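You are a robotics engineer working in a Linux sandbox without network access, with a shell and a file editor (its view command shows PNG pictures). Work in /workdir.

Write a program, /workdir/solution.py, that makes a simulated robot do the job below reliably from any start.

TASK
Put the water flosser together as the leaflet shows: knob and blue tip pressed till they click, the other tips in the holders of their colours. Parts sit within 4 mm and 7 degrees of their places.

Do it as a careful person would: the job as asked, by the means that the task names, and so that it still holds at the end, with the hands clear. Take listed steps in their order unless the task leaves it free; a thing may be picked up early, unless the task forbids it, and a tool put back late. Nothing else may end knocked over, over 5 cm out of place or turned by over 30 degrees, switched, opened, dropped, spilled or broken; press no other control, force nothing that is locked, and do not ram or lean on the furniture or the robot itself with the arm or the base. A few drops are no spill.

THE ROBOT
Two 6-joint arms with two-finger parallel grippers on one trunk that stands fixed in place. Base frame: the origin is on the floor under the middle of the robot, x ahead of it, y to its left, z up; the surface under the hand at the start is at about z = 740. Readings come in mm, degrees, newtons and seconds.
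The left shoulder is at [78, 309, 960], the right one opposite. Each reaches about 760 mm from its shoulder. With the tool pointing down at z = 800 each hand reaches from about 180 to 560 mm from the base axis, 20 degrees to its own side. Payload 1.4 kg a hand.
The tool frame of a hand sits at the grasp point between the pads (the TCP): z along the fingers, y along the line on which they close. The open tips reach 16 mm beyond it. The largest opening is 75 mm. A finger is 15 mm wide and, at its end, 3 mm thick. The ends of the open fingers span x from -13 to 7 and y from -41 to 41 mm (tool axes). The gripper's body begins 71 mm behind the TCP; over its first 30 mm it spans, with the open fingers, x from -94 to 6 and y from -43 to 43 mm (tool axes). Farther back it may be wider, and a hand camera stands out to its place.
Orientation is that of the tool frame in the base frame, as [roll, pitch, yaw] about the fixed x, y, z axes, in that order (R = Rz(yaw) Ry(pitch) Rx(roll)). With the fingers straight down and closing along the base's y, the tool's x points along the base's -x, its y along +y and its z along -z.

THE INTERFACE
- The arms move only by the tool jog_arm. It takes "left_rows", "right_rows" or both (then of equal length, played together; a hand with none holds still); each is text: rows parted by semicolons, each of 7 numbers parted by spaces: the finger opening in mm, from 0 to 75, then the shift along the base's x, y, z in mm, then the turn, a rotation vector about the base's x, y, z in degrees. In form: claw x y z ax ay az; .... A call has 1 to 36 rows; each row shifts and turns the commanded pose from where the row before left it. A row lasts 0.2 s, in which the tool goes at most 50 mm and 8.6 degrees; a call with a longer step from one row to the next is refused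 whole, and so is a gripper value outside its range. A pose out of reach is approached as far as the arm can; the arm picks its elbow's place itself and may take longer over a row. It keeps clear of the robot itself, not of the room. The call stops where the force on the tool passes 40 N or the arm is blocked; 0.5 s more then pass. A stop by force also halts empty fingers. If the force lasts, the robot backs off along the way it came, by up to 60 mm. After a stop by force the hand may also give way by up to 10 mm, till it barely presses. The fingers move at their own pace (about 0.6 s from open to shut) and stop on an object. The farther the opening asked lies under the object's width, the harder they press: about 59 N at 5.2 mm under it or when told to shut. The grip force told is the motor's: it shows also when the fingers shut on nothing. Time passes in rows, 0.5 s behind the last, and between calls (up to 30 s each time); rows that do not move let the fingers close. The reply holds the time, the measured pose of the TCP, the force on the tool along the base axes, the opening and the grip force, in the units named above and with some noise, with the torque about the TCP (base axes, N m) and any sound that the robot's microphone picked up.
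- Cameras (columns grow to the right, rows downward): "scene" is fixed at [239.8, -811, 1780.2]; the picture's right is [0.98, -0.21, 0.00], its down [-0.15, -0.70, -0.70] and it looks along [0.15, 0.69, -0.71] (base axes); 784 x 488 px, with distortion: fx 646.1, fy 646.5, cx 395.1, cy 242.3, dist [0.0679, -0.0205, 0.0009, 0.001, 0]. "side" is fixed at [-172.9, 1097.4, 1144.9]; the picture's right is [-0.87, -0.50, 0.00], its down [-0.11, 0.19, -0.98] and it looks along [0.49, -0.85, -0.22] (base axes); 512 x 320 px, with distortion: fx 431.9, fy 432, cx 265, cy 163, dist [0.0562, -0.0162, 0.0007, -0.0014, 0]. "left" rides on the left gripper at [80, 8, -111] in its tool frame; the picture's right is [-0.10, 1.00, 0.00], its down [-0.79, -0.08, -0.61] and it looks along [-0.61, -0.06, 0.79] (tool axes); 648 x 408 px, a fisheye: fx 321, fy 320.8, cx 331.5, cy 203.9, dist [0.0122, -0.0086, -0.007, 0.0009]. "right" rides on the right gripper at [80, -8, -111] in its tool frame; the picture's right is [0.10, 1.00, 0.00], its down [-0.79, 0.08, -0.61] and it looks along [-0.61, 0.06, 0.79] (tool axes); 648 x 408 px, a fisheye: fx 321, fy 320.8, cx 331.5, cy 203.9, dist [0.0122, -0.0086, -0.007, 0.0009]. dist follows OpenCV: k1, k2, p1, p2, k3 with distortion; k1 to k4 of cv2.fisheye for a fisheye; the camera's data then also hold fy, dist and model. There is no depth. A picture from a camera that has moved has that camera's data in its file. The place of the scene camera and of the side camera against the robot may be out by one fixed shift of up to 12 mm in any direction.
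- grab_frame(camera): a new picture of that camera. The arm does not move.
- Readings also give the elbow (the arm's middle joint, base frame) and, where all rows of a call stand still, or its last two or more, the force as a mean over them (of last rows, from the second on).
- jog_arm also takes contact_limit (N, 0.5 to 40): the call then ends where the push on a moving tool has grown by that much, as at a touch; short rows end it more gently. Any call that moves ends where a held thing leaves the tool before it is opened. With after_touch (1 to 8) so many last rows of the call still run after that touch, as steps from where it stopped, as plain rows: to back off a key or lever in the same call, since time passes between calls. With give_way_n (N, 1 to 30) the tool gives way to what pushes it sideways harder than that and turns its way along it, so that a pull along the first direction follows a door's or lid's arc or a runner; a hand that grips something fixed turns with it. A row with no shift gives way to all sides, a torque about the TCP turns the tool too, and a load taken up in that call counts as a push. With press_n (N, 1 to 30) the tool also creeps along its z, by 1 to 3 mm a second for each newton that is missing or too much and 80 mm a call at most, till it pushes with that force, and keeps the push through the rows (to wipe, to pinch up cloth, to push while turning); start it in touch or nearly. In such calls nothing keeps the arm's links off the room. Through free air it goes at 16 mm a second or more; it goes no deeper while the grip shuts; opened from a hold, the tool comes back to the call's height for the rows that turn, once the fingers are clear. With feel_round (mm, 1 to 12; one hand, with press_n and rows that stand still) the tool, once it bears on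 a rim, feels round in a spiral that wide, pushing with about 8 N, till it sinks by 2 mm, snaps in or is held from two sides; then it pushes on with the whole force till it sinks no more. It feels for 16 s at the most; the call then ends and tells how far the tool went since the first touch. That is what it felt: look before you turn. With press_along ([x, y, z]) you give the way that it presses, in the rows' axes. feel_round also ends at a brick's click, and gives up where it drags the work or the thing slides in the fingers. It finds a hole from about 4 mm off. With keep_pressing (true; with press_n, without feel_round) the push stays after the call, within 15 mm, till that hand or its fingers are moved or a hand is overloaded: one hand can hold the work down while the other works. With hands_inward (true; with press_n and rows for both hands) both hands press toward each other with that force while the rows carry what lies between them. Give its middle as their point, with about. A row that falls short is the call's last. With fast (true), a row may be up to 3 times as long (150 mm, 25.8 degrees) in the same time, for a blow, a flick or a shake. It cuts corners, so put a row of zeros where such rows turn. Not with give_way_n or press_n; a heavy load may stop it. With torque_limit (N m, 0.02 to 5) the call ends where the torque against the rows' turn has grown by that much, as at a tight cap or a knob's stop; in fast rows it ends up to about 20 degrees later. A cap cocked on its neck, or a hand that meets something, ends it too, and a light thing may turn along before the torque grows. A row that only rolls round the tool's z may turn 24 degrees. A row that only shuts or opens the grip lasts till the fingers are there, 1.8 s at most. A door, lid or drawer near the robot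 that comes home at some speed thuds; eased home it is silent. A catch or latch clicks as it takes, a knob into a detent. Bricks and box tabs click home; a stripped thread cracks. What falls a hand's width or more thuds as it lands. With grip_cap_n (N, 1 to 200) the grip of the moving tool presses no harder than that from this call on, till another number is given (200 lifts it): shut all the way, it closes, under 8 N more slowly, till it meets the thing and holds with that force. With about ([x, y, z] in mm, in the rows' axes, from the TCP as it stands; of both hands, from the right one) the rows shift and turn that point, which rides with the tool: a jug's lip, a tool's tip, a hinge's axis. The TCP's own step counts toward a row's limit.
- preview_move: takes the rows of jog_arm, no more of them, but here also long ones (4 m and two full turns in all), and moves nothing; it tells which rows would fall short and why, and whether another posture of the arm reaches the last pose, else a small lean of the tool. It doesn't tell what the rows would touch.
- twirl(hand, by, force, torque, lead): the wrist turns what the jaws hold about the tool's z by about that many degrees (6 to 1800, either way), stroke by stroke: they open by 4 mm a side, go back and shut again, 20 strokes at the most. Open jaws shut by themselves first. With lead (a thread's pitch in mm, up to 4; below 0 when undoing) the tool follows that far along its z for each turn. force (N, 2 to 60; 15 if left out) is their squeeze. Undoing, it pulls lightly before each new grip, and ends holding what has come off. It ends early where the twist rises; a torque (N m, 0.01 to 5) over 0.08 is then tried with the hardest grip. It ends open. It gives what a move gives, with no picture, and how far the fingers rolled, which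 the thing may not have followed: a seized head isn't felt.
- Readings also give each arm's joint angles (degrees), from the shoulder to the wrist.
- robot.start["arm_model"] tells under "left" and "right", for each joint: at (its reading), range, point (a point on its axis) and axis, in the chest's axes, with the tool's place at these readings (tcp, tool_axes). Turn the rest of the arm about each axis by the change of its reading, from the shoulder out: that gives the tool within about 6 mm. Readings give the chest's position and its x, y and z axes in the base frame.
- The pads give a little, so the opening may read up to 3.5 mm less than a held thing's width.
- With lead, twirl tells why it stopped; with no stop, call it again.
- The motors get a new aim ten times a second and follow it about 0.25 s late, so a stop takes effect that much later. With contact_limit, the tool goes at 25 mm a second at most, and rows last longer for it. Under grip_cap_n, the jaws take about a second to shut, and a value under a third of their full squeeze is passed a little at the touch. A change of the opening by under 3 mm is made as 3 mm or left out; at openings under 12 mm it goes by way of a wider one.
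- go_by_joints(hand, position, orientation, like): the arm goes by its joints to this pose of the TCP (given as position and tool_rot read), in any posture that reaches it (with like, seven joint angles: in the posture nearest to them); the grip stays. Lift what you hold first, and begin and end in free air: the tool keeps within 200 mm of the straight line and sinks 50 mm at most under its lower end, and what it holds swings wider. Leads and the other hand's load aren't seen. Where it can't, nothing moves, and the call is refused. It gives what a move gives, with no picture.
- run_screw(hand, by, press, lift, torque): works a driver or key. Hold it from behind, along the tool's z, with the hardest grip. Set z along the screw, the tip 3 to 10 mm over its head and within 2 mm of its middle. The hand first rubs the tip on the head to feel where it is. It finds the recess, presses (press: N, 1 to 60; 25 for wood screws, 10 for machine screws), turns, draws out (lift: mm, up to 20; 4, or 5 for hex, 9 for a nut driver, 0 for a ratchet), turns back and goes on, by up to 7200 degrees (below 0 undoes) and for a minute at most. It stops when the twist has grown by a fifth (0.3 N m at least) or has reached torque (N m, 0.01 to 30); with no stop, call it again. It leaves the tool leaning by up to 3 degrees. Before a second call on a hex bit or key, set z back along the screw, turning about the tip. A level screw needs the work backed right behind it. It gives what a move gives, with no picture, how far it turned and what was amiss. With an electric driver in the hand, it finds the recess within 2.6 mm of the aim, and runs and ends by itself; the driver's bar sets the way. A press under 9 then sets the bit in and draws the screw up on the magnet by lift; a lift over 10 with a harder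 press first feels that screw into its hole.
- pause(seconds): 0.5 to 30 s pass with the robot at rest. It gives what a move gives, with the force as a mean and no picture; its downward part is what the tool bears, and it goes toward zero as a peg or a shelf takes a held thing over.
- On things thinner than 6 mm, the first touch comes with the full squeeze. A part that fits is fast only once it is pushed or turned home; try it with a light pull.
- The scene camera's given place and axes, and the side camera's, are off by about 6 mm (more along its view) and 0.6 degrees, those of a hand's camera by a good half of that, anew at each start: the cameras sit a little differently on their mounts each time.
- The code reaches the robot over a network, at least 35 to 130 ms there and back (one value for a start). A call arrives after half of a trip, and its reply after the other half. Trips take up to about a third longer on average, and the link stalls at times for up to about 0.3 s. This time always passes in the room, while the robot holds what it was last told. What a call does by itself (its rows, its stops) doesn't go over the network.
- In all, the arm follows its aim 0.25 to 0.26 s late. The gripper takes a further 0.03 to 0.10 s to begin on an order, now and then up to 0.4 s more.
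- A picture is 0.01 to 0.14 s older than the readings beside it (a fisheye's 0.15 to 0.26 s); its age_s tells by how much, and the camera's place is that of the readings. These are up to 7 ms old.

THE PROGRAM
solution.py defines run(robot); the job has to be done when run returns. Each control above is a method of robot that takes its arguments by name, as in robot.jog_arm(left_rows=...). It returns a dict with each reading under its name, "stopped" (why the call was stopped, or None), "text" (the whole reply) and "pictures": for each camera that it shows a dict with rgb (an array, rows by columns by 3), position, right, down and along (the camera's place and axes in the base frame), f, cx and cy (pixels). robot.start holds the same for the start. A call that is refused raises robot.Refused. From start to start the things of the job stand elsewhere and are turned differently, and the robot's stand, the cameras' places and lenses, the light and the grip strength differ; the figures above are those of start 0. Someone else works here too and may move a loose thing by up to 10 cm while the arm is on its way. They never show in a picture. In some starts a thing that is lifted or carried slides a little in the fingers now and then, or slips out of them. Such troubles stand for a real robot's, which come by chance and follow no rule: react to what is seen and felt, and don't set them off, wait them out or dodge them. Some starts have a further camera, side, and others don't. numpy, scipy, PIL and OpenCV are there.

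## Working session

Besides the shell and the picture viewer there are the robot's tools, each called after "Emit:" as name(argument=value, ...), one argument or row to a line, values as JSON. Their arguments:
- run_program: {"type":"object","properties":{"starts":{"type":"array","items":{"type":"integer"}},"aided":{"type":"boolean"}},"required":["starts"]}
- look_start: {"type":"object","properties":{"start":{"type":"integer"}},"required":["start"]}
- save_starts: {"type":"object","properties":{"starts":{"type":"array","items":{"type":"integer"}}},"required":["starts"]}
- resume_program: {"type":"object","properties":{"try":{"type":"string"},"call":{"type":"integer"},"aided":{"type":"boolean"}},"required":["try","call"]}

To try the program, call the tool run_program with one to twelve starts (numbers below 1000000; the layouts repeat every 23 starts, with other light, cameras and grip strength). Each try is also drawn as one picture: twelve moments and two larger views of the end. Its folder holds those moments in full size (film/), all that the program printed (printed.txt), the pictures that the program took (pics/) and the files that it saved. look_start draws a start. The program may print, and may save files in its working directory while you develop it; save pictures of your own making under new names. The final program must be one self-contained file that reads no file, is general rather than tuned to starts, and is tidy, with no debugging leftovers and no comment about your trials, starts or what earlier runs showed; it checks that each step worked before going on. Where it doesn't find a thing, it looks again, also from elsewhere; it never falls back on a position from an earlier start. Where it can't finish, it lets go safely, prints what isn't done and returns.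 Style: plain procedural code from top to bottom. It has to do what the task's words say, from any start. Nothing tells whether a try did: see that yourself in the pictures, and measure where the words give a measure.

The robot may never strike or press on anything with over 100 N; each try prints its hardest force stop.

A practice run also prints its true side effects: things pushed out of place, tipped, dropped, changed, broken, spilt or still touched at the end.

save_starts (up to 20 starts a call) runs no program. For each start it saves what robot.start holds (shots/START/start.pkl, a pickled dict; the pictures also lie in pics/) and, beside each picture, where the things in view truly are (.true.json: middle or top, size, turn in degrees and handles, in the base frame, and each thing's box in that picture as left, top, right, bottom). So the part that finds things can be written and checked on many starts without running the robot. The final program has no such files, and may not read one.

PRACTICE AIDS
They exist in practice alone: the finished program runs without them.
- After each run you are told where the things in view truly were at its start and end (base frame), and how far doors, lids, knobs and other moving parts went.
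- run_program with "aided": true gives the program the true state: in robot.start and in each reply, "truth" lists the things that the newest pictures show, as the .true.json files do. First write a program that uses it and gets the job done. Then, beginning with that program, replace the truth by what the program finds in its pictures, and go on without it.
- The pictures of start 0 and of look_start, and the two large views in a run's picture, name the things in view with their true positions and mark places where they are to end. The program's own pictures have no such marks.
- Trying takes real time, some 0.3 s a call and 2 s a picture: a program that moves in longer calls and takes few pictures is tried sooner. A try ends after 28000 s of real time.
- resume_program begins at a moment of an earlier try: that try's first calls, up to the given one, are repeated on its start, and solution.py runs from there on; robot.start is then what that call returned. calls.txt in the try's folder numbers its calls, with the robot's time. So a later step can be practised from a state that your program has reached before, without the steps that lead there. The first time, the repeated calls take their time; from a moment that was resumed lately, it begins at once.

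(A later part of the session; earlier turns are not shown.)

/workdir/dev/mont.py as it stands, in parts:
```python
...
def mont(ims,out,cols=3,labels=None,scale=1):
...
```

View /tmp/a.png

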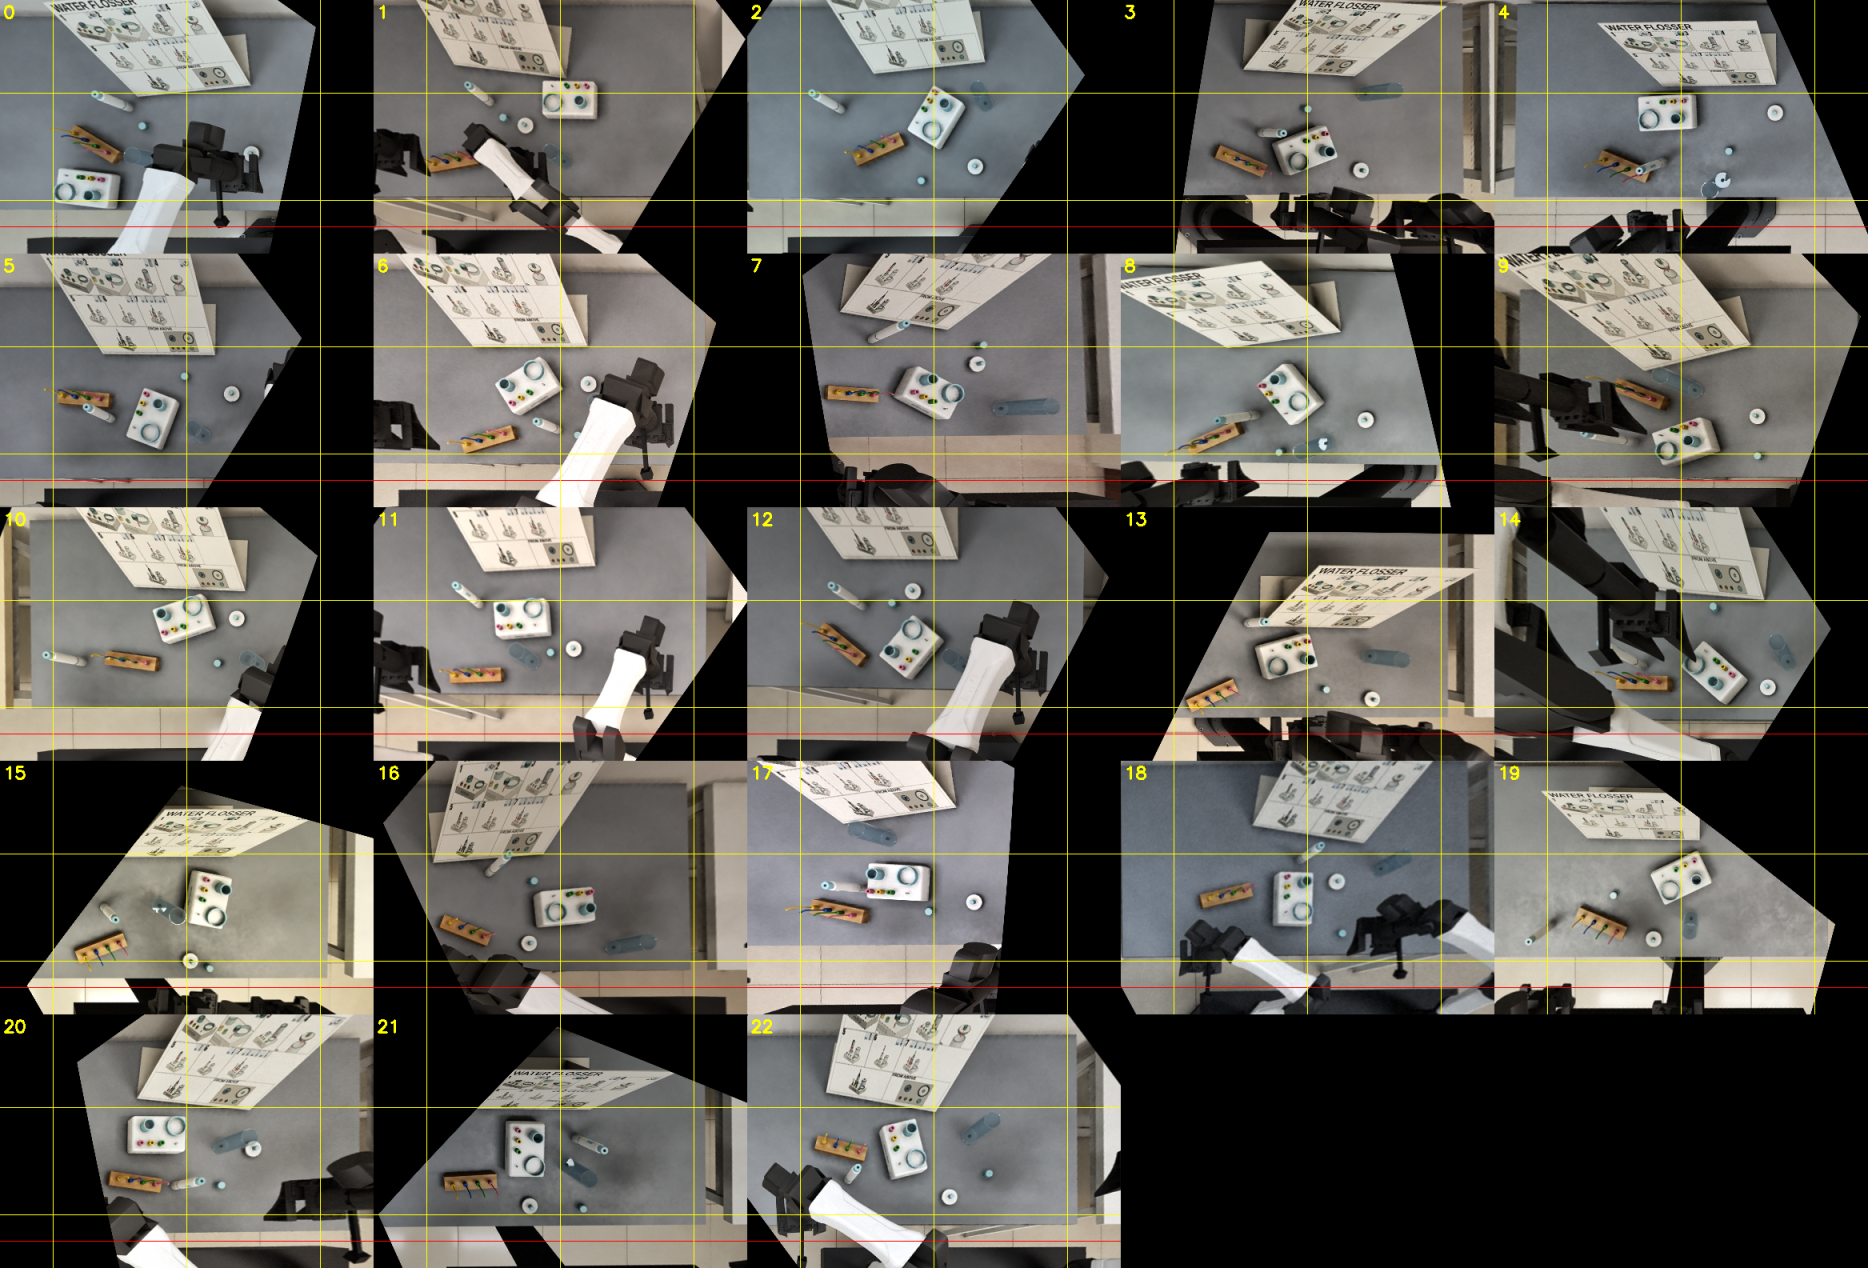

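View /tmp/b.png

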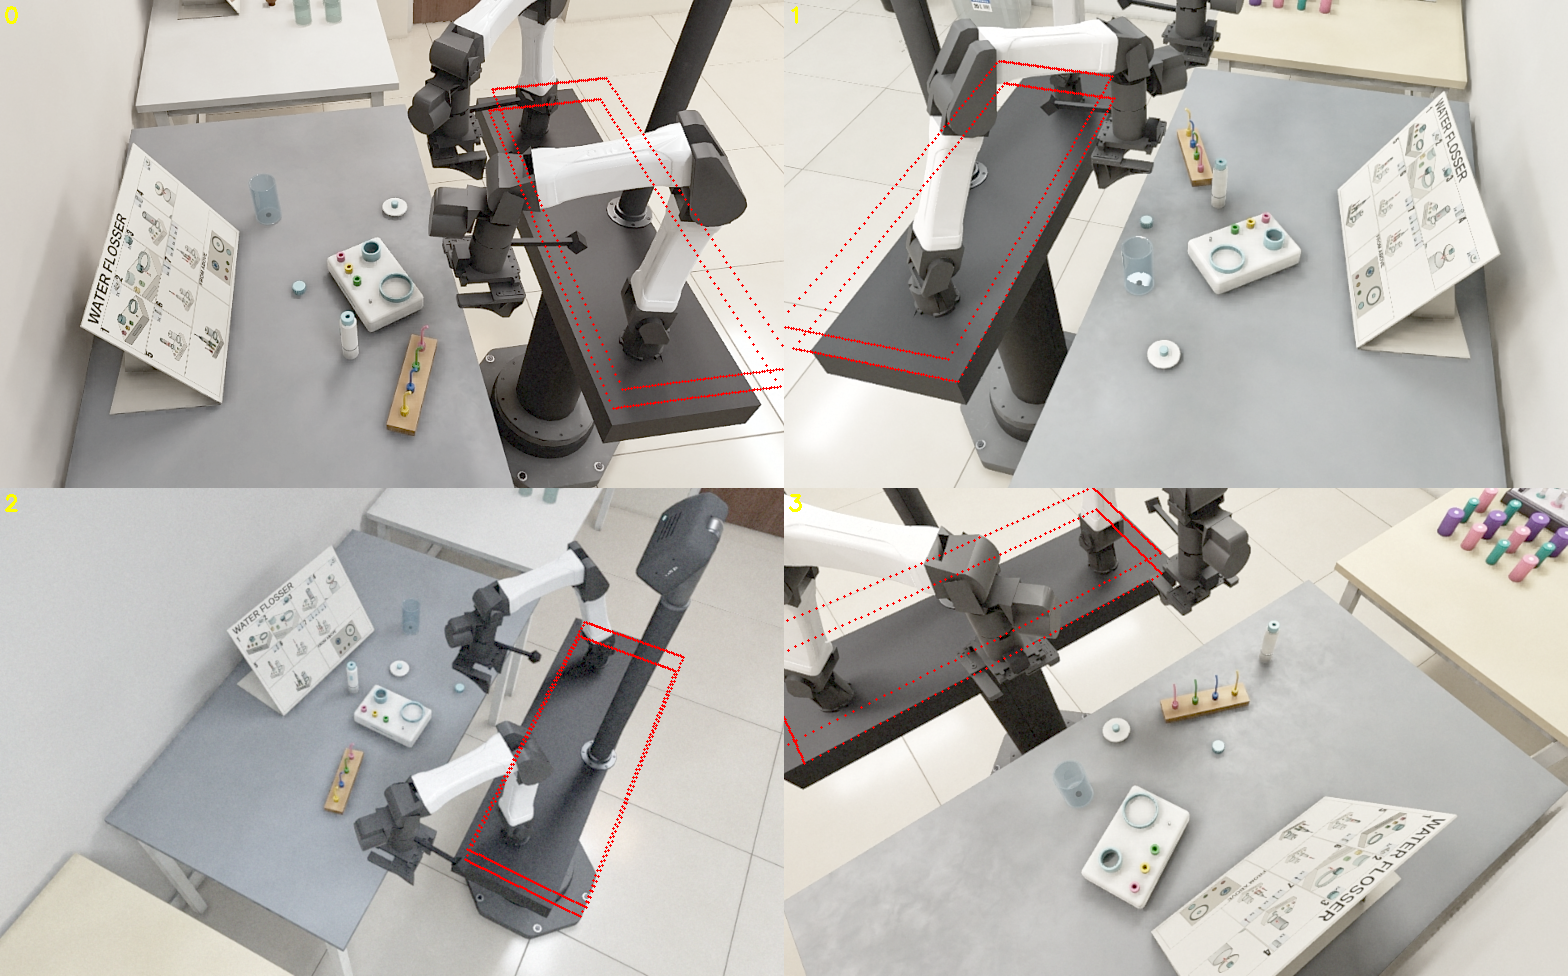

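```bash
cd /workdir; ls; ls dev runs; cat dev/kin0.py; cat dev/vis0.py
```

```text
dev
pics
runs
shots
solution.py
start0
dev:
Cs.pkl
Cs2.pkl
cal1.py
cal2.py
cal3.py
e1.py
e2.py
e3.py
e4.py
geo.py
hv.py
kin0.py
mont.py
top.py
truthlib.py
vis0.py

runs:
002_start1
004_start13
005_start13
006_start0
007_start0
008_start10
import time, pickle
import numpy as np
from scipy.spatial.transform import Rotation as Rot
np.set_printoptions(precision=1, suppress=True, linewidth=200)
FOOT={'left':np.array([60.,300.,960.]),'right':np.array([60.,-300.,960.])}
SIGN={'left':1,'right':-1}
L1,L2,L3=264.,252.2,74.
TOOL=np.array([44.,0,166.3]); FLIP=np.diag([-1.,1,-1])
def rx(a): c,s=np.cos(np.radians(a)),np.sin(np.radians(a)); return np.array([[1,0,0],[0,c,-s],[0,s,c]])
def ry(a): c,s=np.cos(np.radians(a)),np.sin(np.radians(a)); return np.array([[c,0,s],[0,1,0],[-s,0,c]])
def rz(a): c,s=np.cos(np.radians(a)),np.sin(np.radians(a)); return np.array([[c,-s,0],[s,c,0],[0,0,1]])
def joints(r,h):
    q=r[h+'_joint angles']; s=SIGN[h]
    return np.array([-s*q[0],q[1],q[3],q[4],s*(q[5]-90),s*q[6]])
def fk(h,q):
    a=np.radians([90-q[1],103.75-q[1]-q[2],90-q[1]-q[2]-q[3]]); L=np.array([L1,L2,L3])
    W=FOOT[h]+rz(q[0])@[20+L@np.cos(a),0,L@np.sin(a)]
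    R=rz(q[0])@ry(q[1]+q[2]+q[3]-180)@rx(q[4])@rz(q[5])@FLIP
    return W+R@TOOL,R
def ik(h,p,R):
    W=p-R@TOOL-FOOT[h]; az=np.degrees(np.arctan2(W[1],W[0]))
    M=rz(-az)@R@FLIP
    a6=np.degrees(np.arcsin(-M[1,2])); b=np.degrees(np.arctan2(M[0,2],M[2,2])); a7=np.degrees(np.arctan2(M[1,0],M[1,1]))
    e=np.radians(-90-b); u=np.hypot(W[0],W[1])-20-L3*np.cos(e); v=W[2]-L3*np.sin(e); d=np.hypot(u,v)
    if d>=L1+L2: return None
    e1=np.degrees(np.arctan2(v,u)+np.arccos((L1**2+d*d-L2**2)/(2*L1*d))); bend=180-np.degrees(np.arccos((L1**2+L2**2-d*d)/(2*L1*L2)))
    q2=90-e1; q4=bend+13.75
    return np.array([az,q2,q4,b+180-q2-q4,a6,a7])
def pose(r,h): return np.array(r[h+'_position']),Rot.from_euler('xyz',r[h+'_tool_rot'],degrees=True).as_matrix()
def grip_rot(az,tilt): return rz(az)@ry(-tilt)@FLIP
def rotvec(R): return Rot.from_matrix(R).as_rotvec(degrees=True)
def rows_for(h,p0,R0,p1,R1,claw,step=30,turn=7,joint=True):
    q0,q1=ik(h,p0,R0),ik(h,p1,R1)
    n=max(1,int(np.ceil(max(np.linalg.norm(p1-p0)/step,np.linalg.norm(rotvec(R1@R0.T))/turn,np.abs(q1-q0).max()/turn if joint else 0))))
    out=[];p,R=p0,R0
    for i in range(1,n+1):
        if joint: pn,Rn=fk(h,q0+(q1-q0)*i/n)
        else: pn=p0+(p1-p0)*i/n; Rn=Rot.from_rotvec(rotvec(R1@R0.T)*i/n,degrees=True).as_matrix()@R0
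        out.append([claw,*(pn-p),*rotvec(Rn@R.T)]); p,R=pn,Rn
    return out
def txt(rows): return ';'.join(' '.join('%.3f'%v for v in r) for r in rows)
import cv2, numpy as np
from kin0 import *
from scipy.ndimage import map_coordinates
def frame(p=(0,0,0),R=np.eye(3)):
    T=np.eye(4);T[:3,:3]=R;T[:3,3]=p;return T
def inv(T): return frame(-T[:3,:3].T@T[:3,3],T[:3,:3].T)
def apply(T,P): return P@T[:3,:3].T+T[:3,3]
def nudge(d): return frame(d[:3],Rot.from_rotvec(d[3:],degrees=True).as_matrix())
def camframe(pic):
    R=np.array([pic['right'],pic['down'],pic['along']]).T;u,_,v=np.linalg.svd(R);return frame(pic['position'],u@v)
def project(pic,P):
    x,y,z=P[...,0],P[...,1],P[...,2];k=pic['dist']
    if pic['model']=='fisheye':
        r=np.hypot(x,y)+1e-9;t=np.minimum(np.arctan2(r,z),1.5);s=t*t
        g=t*(1+s*(k[0]+s*(k[1]+s*(k[2]+s*k[3]))))/r;a,b=x*g,y*g
    else:
        z=np.maximum(z,1);x,y=x/z,y/z;s=np.minimum(x*x+y*y,1.5);g=1+s*(k[0]+s*(k[1]+s*k[4]))
        a=x*g+2*k[2]*x*y+k[3]*(s+2*x*x);b=y*g+2*k[3]*x*y+k[2]*(s+2*y*y)
    return np.stack([pic['cx']+pic['f']*a,pic['cy']+pic['fy']*b],-1)
def ramp(x,a,b): return np.clip((x-a)/(b-a),0,1)
def sample(im,px):
    sh=px.shape[:-1];f=px.reshape(-1,2).astype(np.float32);n=len(f);f=np.pad(f,((0,-n%1024),(0,0))).reshape(-1,1024,2)
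    o=cv2.remap(im,f,None,cv2.INTER_LINEAR,borderValue=0)
    return o.reshape(-1,*im.shape[2:])[:n].reshape(*sh,*im.shape[2:])
def colours(pic,C):
    rgb=pic['rgb'].astype(np.float32);lg=np.log(cv2.GaussianBlur(rgb,(0,0),.7)+10)
    f=np.dstack([lg[...,0]-lg[...,1],lg[...,2]-lg[...,1],lg.mean(2)])
    g=np.mgrid[300:760:12,-450:500:12,740:741].reshape(3,-1).T;px=project(pic,apply(inv(C),g))
    s=sample(f,px);s=s[s[:,2]>4.0]
    ref=np.median(s,0);s=s[np.abs(s[:,2]-ref[2])<.3];ref=np.median(s,0)
    u,v,l=np.moveaxis(f-ref,2,0)
    grey=ramp(np.abs(u-.04),.14,.08)*ramp(np.abs(v+.05),.2,.12)
    return dict(rgb=cv2.GaussianBlur(rgb,(0,0),.6),
      teal=ramp(-u,.04,.10)*ramp(v-.55*u,-.03,.03)*ramp(v+.3*u,.2,.1),
      green=ramp(-u,.08,.2)*ramp(-v,.15,.3), yellow=ramp(-v,.4,.6)*ramp(u+.4*v,.03,-.05),
      pink=ramp(u,.15,.3)*ramp(v+.2*u,-.1,0), blue=ramp(v,.2,.35)*ramp(-u,.15,.3),
      wood=ramp(u,.1,.18)*ramp(-v,.2,.32)*ramp(u+.4*v,-.05,.03), white=grey*ramp(l,.05,.3), dark=ramp(l,-.7,-1.0),
      steel=ramp(l,.4,.1))
def round_edges(s,eye,step):
    x,y,z0,z1,r,ri=s[:6];c=np.array([x,y,0]);d=np.hypot(eye[0]-x,eye[1]-y);az=np.arctan2(eye[1]-y,eye[0]-x);out=[]
    def arc(rad,z,near,sign,tag):
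        half=np.arccos(min(1,rad/d)); half=half if near else np.pi-half
        n=int(2*half*rad/step)+2;a=az+(0 if near else np.pi)+half*np.linspace(-1,1,2*n+1)[1::2]
        e=np.c_[np.cos(a),np.sin(a),0*a];t=np.c_[-e[:,1],e[:,0],0*a];P=c+rad*e+[0,0,z]
        out.append((P,t,sign*e+[0,0,1 if z==z1 else -1 if sign>0 else 0],np.full(n,tag),e))
    arc(r,z1,eye[2]<z1,1,1);arc(r,z0,eye[2]>z0,1,0)
    if ri: arc(ri,z1,True,-1,3);arc(ri,z0,False,-1,2)
    if d>r:
        n=int((z1-z0)/step*d/np.linalg.norm(eye-c-[0,0,z1]))+1;z=np.linspace(z0,z1,2*n+1)[1::2]
        for sg in (-1,1):
            a=az+sg*np.arccos(r/d);e=np.array([np.cos(a),np.sin(a),0])
            out.append((c+r*e+np.outer(z,[0,0,1]),np.tile([0,0,1.],(n,1)),np.tile(e,(n,1)),np.full(n,4),np.tile(e,(n,1))))
    return [np.concatenate(k) for k in zip(*out)]
def box_edges(half,rad,eye,step):
    out=[];h=np.array(half)-rad;mid=np.array([0,0,half[2]])
    for i in range(3):
        j,k=(i+1)%3,(i+2)%3;t=np.eye(3)[i]
        for a in (-1,1):
            for b in (-1,1):
                c=mid.astype(float);c[j]+=a*h[j];c[k]+=b*h[k];w=eye-c;w[i]=0;d=np.linalg.norm(w);w/=d
                for sg in (-1,1):
                    e=w*rad/d+sg*np.cross(t,w)*np.sqrt(max(0,1-(rad/d)**2))
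                    if e[j]*a>0 and e[k]*b>0:
                        n=int(2*h[i]/step)+1;s=np.linspace(-1,1,2*n+1)[1::2]*max(h[i]-6,1)
                        out.append((c+rad*e+np.outer(s,t),np.tile(t,(n,1)),np.tile(e,(n,1)),np.full(n,5),np.tile(e,(n,1))))
    return [np.concatenate(k) for k in zip(*out)]
def hidden_by(s,eye,P):
    D=P-eye;dz=np.where(np.abs(D[:,2])<1e-9,1e-9,D[:,2]);end=1-.7/np.linalg.norm(D,axis=1)
    if s[0]=='box':
        h=np.array(s[1])-s[2]*.4-.3;D=np.where(np.abs(D)<1e-9,1e-9,D);o=eye-[0,0,s[1][2]];a,b=(-h-o)/D,(h-o)/D
        return np.maximum(np.minimum(a,b).max(1),0)<np.minimum(np.maximum(a,b).min(1),end)
    x,y,z0,z1,r,ri=s[:6];a,b=(z0+.1-eye[2])/dz,(z1-.1-eye[2])/dz;t0,t1=np.maximum(np.minimum(a,b),0),np.minimum(np.maximum(a,b),end)
    o=eye[:2]-[x,y];d=D[:,:2];rad=lambda t:np.linalg.norm(o+t[:,None]*d,axis=1)
    tm=np.clip(-(d@o)/((d*d).sum(1)+1e-9),t0,t1)
    return (t0<t1)&(rad(tm)<r-.2)&(np.maximum(rad(t0),rad(t1))>ri+(.2 if ri else -1))
def seek(maps,cls,px,nrm,reach):
    K=int(reach*2)+7;s=np.arange(-K,K+1)/2;pts=px[:,None]+s[None,:,None]*nrm[:,None]
    a=sample(maps[cls],pts);m=len(s);st=(a[:,1:m-11]+a[:,3:m-9]-a[:,9:m-3]-a[:,11:m-1])/2
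    st=st*np.exp(-.5*(s[6:m-6]/reach)**2*.7);i=st.argmax(1);rows=np.arange(len(px));q=st[rows,i];i=i+6
    c=sample(maps['rgb'],pts);w=c[rows,i-4]-c[rows,i+4];g=np.einsum('nsc,nc->ns',c[:,:-2]-c[:,2:],w)
    cand=i[:,None]-1+np.arange(-3,4);k=g[rows[:,None],cand].argmax(1);j=cand[rows,k]
    g0,g1,g2=g[rows,j-1],g[rows,j],g[rows,j+1];off=s[j+1]+.25*(g0-g2)/np.minimum(g0-2*g1+g2,-1e-6)
    dark=sample(maps['dark'],px[:,None]+(off[:,None]+np.array([2.,3.5]))[...,None]*nrm[:,None]).max(1)
    H,W=maps['dark'].shape;ok=(q>.35)&(k>0)&(k<6)&(dark<.5)&(px[:,0]>5)&(px[:,1]>5)&(px[:,0]<W-5)&(px[:,1]<H-5)
    return np.where(ok,off,0),ok
```

```bash
cd /workdir; cat dev/cal1.py; cat dev/truthlib.py dev/mont.py; cat dev/cal3.py
```

```text
from vis0 import *
from mont import mont
from scipy.optimize import least_squares
tip=lambda c:[[0,0,14,30,7,0,c],[0,0,30,75,2.5,0,c]]
M={'base':[['box',[95,62.5,20],5,'white'],[52,20,40,52,33,30,'teal'],[-52,22,40,68,20,16,'teal'],[-76,-44,40,56,8.5,0,'pink'],[-44,-44,40,56,8.5,0,'yellow'],[-12,-44,40,56,8.5,0,'green'],[62,-42,40,50,3,0,'steel']],
 'block':[['box',[95,25,10],.01,'wood']],'tank':[[0,0,0,105,29,0,'teal']],'lid':[[0,0,7,11,29,0,'white'],[0,0,11,25,7.5,0,'teal']],
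 'wand':[[0,0,0,105,15,0,'white'],[0,0,107,119,11,0,'teal']],'knob':[[0,0,0,15.5,13,0,'teal']],
 'pink':tip('pink'),'green':tip('green'),'blue':tip('blue'),'yellow':tip('yellow')}
def poses(truth):
    P={}
    for t in truth:
        n=t['name'];k={'flosser base':'base','tip block':'block','flosser tank':'tank','flosser tank lid':'lid','flosser wand':'wand','pressure knob':'knob'}.get(n,n.split()[0])
        T=frame([*t['centre'][:2],740],rz(t['yaw']))
        if k in('pink','green','blue','yellow'): T=T@frame([0,2.2,6.3])
        if k in M: P[k]=T
    return P
def edges(pic,maps,C,P,reach,names):
    out=[]
    for n in names:
        if n not in P: continue
        T=P[n];eye=apply(inv(T),C[:3,3]);A=inv(C)@T;step=max(1,np.linalg.norm(eye)/pic['f']*3)
        for si,s in enumerate(M[n]):
            X,t,o,tag,e=box_edges(s[1],s[2],eye,2*step) if s[0]=='box' else round_edges(s,eye,step)
            W=apply(T,X);vis=np.ones(len(X),bool)
            for m in P:
                for s2 in M[m]: vis&=~hidden_by(s2,apply(inv(P[m]),C[:3,3]),apply(inv(P[m]),W))
            if s[0]!='box' and s[4]<2.9: vis&=tag==4
            X,t,o,tag,e=[k[vis] for k in (X,t,o,tag,e)]
            if not len(X): continue
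            px=project(pic,apply(A,X));d=project(pic,apply(A,X+.1*t))-px;nr=np.c_[d[:,1],-d[:,0]];nr/=np.linalg.norm(nr,axis=1)[:,None]
            nr*=np.sign(((project(pic,apply(A,X+.1*o))-px)*nr).sum(1))[:,None]
            off,ok=seek(maps,s[-1],px,nr,reach)
            out.append(dict(n=n,si=si,X=X[ok],tag=tag[ok],e=e[ok],nr=nr[ok],m=(px+off[:,None]*nr)[ok],all=px))
    return out
def fit(pic,maps,C,P,names,reaches=(25,15,10,6,4,3)):
    for reach in reaches:
        E=edges(pic,maps,C,P,reach,names);W=np.concatenate([apply(P[e['n']],e['X']) for e in E]);nr=np.concatenate([e['nr'] for e in E]);m=np.concatenate([e['m'] for e in E])
        f=least_squares(lambda d:np.r_[((project(pic,apply(inv(C@nudge(d)),W))-m)*nr).sum(1),d/[10,10,10,4,4,4]*reach/3],np.zeros(6),loss='cauchy',f_scale=reach/4);C=C@nudge(f.x)
    return C,E,f.fun
def draw(pic,E,s=1):
    im=cv2.resize(pic['rgb'],None,fx=s,fy=s,interpolation=cv2.INTER_CUBIC)
    for e in E:
        for p in e['all']: cv2.circle(im,tuple(np.round((p+.5)*s-.5).astype(int)),0 if s<2 else 1,(255,0,0),-1)
        for p in e['m']: cv2.circle(im,tuple(np.round((p+.5)*s-.5).astype(int)),0 if s<2 else 1,(0,255,0),-1)
    return im[::-1,::-1]
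if __name__=='__main__':
    L=pickle.load(open('../runs/006_start0/log.pkl','rb'));ims=[];Cs=[]
    d0=np.eye(4)
    for c,r,x,_ in L[:27]:
        pic=x['pictures'][c];C0=camframe(pic);maps=colours(pic,C0);P=poses(x['truth'])
        best=None
        C,E,res=fit(pic,maps,C0@d0,P,list(P))
        d=inv(C0)@C;print(len(Cs),len(res),np.median(np.abs(res)).round(2),d[:3,3],rotvec(d[:3,:3]));ims.append(draw(pic,E));Cs.append(C)
        if not len(Cs)>1: d0=d
    pickle.dump(Cs,open('Cs.pkl','wb'))
    mont(ims[:9],'/tmp/a.png')
import json,glob,pickle,numpy as np
def truth(s):
    th={}
    for f in glob.glob(f'/workdir/shots/{s}/pics/*.true.json'):
        for t in json.load(open(f))['things']: th[t['name']]=t
    return th
import sys,pickle,cv2,numpy as np
def mont(ims,out,cols=3,labels=None,scale=1):
    h=max(i.shape[0] for i in ims);w=max(i.shape[1] for i in ims);rows=(len(ims)+cols-1)//cols
    W=np.zeros((h*rows,w*cols,3),np.uint8)
    for k,im in enumerate(ims):
        y,x=k//cols*h,k%cols*w; W[y:y+im.shape[0],x:x+im.shape[1]]=im
        cv2.putText(W,str(labels[k] if labels else k),(x+4,y+22),0,.7,(255,255,0),2)
    if scale!=1: W=cv2.resize(W,None,fx=scale,fy=scale,interpolation=cv2.INTER_AREA)
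    cv2.imwrite(out,W[...,::-1])
from vis0 import *
from scipy.optimize import least_squares
np.set_printoptions(precision=2)
L=pickle.load(open('../runs/006_start0/log.pkl','rb'));Cs,use,M=pickle.load(open('Cs2.pkl','rb'))
use=[i for i in use if i<27 and i not in (19,20,23)];h='left'
Q=[];MT=[];DQ=[]
for i in use:
    c,r,x,cmd=L[i];T=frame(*pose(r,h));MT.append(inv(T)@camframe(x['pictures'][c]))
mt=frame(np.mean([m[:3,3] for m in MT],0),Rot.from_matrix([m[:3,:3] for m in MT]).mean().as_matrix());print(mt,np.std([m[:3,3] for m in MT],0))
for i in use:
    c,r,x,cmd=L[i];T=camframe(x['pictures'][c])@inv(mt);Q.append(ik(h,T[:3,3],T[:3,:3]));DQ.append(ik(h,*cmd)-Q[-1])
def grav(q):
    a=np.radians([90-q[1],103.75-q[1]-q[2],90-q[1]-q[2]-q[3]]);p,R=fk(h,q);e=rz(q[0])[:,0];z=R[:,2]@e
    g4=.07*np.cos(a[2])+.06*z; g3=g4+.252*np.cos(a[1])*1.3; g2=g3+.264*np.cos(a[0])*2.2
    ax5=rz(q[0])@ry(q[1]+q[2]+q[3]-180)@[1,0,0]; g5=np.cross(.06*R[:,2],[0,0,-1])@ax5
    return np.array([0,g2,g3,g4,g5,0])
def model(x,k,mode):
    q=Q[k]+x[:6]
    if mode>=1: q=q+x[12:18]*grav(Q[k])
    if mode>=2: q=q+x[18:24]*np.sign(DQ[k])
    if mode>=3: q=q+x[24:30]*np.sign(grav(Q[k]))
    return frame(*fk(h,q))@mt@nudge(x[6:12])
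for mode in range(4):
    def res(x):
        o=[]
        for k,i in enumerate(use):
            d=inv(model(x,k,mode))@Cs[i];o.append(np.r_[d[:3,3],rotvec(d[:3,:3])*4])
        return np.r_[np.concatenate(o),x[:6]/3,x[6:9]/3,x[9:12]/.35,x[12:]/5]
    f=least_squares(res,np.zeros(30));print(mode,f.x.reshape(-1,6),f.fun[:6*len(use)].reshape(-1,6).std(0)/[1,1,1,4,4,4])
for k,i in enumerate(use):
    T=Cs[i]@inv(mt@nudge(f.x[6:12]));print(i,Q[k].round(0),ik(h,T[:3,3],T[:3,:3])-Q[k],DQ[k].round(1),grav(Q[k])[1:5])
print('----')
from itertools import product
def model(x,k,on):
    q=Q[k]+x[:6]+on[0]*x[12:18]*grav(Q[k])+on[1]*x[18:24]*np.sign(DQ[k])+on[3]*x[30:36]*np.radians(Q[k]-np.mean(Q,0))
    F=frame(FOOT[h])
    return F@nudge(on[2]*x[24:30])@inv(F)@frame(*fk(h,q))@mt@nudge(x[6:12])
for on in ((0,0,1,0),(1,0,1,0),(1,1,1,0),(0,0,0,1),(1,1,0,1),(1,1,1,1)):
    def res(x):
        o=[]
        for k,i in enumerate(use):
            d=inv(model(x,k,on))@Cs[i];o.append(np.r_[d[:3,3],rotvec(d[:3,:3])*4])
        return np.r_[np.concatenate(o),x[:6]/3,x[6:9]/3,x[9:12]/.35,x[12:]/10]
    f=least_squares(res,np.zeros(36));print(on,f.fun[:6*len(use)].reshape(-1,6).std(0)/[1,1,1,4,4,4]);print(f.x.reshape(-1,6))
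```

View /workdir/start0/pics/000_scene.png

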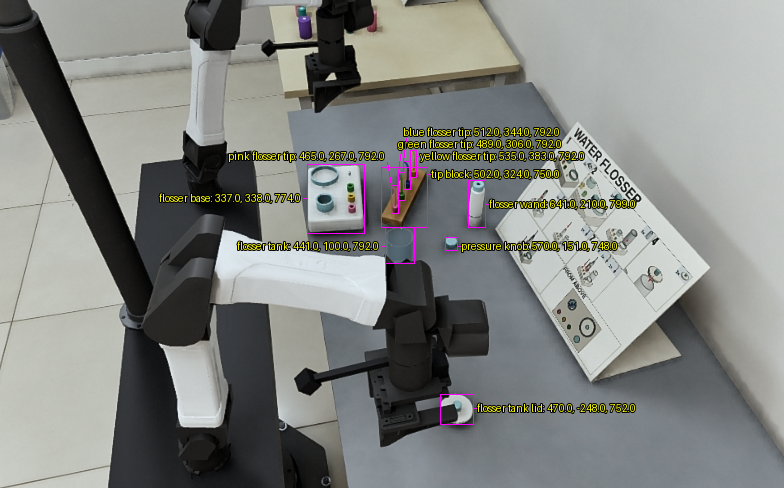

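```bash
cd /workdir/dev; cat > /tmp/v.py <<'E'
import sys; sys.path.insert(0,'/workdir/dev')
from mont import *
L=pickle.load(open('/workdir/runs/006_start0/log.pkl','rb'))
ims=[x['pictures'][c]['rgb'][::-1,::-1] for c,r,x,_ in L[:35]]
mont([ims[i] for i in (0,2,5,8,11,14,17,21,25,28,31,34)],'/tmp/a.png',cols=3,labels=(0,2,5,8,11,14,17,21,25,28,31,34))
ims=[]
for s in range(23):
    d=pickle.load(open(f'/workdir/shots/{s}/start.pkl','rb')); ims.append(d['pictures']['scene']['rgb'])
mont(ims,'/tmp/b.png',cols=4,scale=.62)
print(d.keys(), [ (k,v['rgb'].shape) for k,v in d['pictures'].items()])
E
python /tmp/v.py; ls ../shots/0/pics; cat ../shots/0/pics/*scene*.true.json | head -60
```

```text
dict_keys(['stopped', 'text', 'time_s', 'left_position', 'left_tool_rot', 'left_force', 'left_wrist_torque', 'left_grip_width', 'left_grip_force', 'left_joint angles', 'left_elbow', 'right_position', 'right_tool_rot', 'right_force', 'right_wrist_torque', 'right_grip_width', 'right_grip_force', 'right_joint angles', 'right_elbow', 'chest position', 'chest axes', 'pictures', 'arm_model']) [('scene', (488, 784, 3)), ('right', (408, 648, 3)), ('left', (408, 648, 3)), ('side', (320, 512, 3))]
000_left.json
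000_left.png
000_left.true.json
000_right.json
000_right.png
000_right.true.json
000_scene.json
000_scene.png
000_scene.true.json
000_side.json
000_side.png
000_side.true.json
{"time_s": 0.0, "things": [{"name": "flosser base", "centre": [337.0, 338.0, 774.0], "size": [190.0, 125.0, 68.0], "yaw": 83.0, "tilt": 0, "foot_top_z": [740.0, 808.0], "box": [307, 164, 364, 233]}, {"name": "flosser tank", "centre": [441.0, 100.0, 792.0], "size": [58.0, 58.0, 105.0], "yaw": 16.0, "tilt": 0, "foot_top_z": [740.0, 845.0], "box": [385, 227, 414, 263]}, {"name": "flosser tank lid", "centre": [470.0, -248.0, 752.0], "size": [58.0, 58.0, 25.0], "yaw": -35.0, "tilt": 0, "foot_top_z": [740.0, 765.0], "box": [440, 394, 473, 424]}, {"name": "flosser wand", "centre": [641.0, 210.0, 799.0], "size": [30.0, 30.0, 119.0], "yaw": 132.0, "tilt": 0, "foot_top_z": [740.0, 859.0], "box": [468, 180, 485, 227]}, {"name": "pink flosser tip", "centre": [465.0, 267.0, 792.0], "size": [14.0, 18.0, 91.0], "yaw": -121.0, "tilt": 0, "foot_top_z": [746.0, 838.0], "box": [391, 185, 398, 213]}, {"name": "yellow flosser tip", "centre": [535.0, 383.0, 792.0], "size": [14.0, 18.0, 91.0], "yaw": -121.0, "tilt": 0, "foot_top_z": [746.0, 838.0], "box": [410, 150, 416, 177]}, {"name": "green flosser tip", "centre": [489.0, 306.0, 792.0], "size": [14.0, 18.0, 91.0], "yaw": -121.0, "tilt": 0, "foot_top_z": [746.0, 838.0], "box": [398, 172, 405, 200]}, {"name": "pressure knob", "centre": [570.0, 151.0, 748.0], "size": [26.0, 26.0, 16.0], "yaw": 141.0, "tilt": 0, "foot_top_z": [740.0, 756.0], "box": [445, 237, 457, 250]}, {"name": "blue flosser tip", "centre": [512.0, 344.0, 792.0], "size": [14.0, 18.0, 91.0], "yaw": -121.0, "tilt": 0, "foot_top_z": [746.0, 838.0], "box": [403, 161, 410, 189]}, {"name": "tip block", "centre":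 [502.0, 324.0, 750.0], "size": [190.0, 50.0, 20.0], "yaw": -121.0, "tilt": 0, "foot_top_z": [740.0, 760.0], "box": [381, 167, 427, 227]}]}
```

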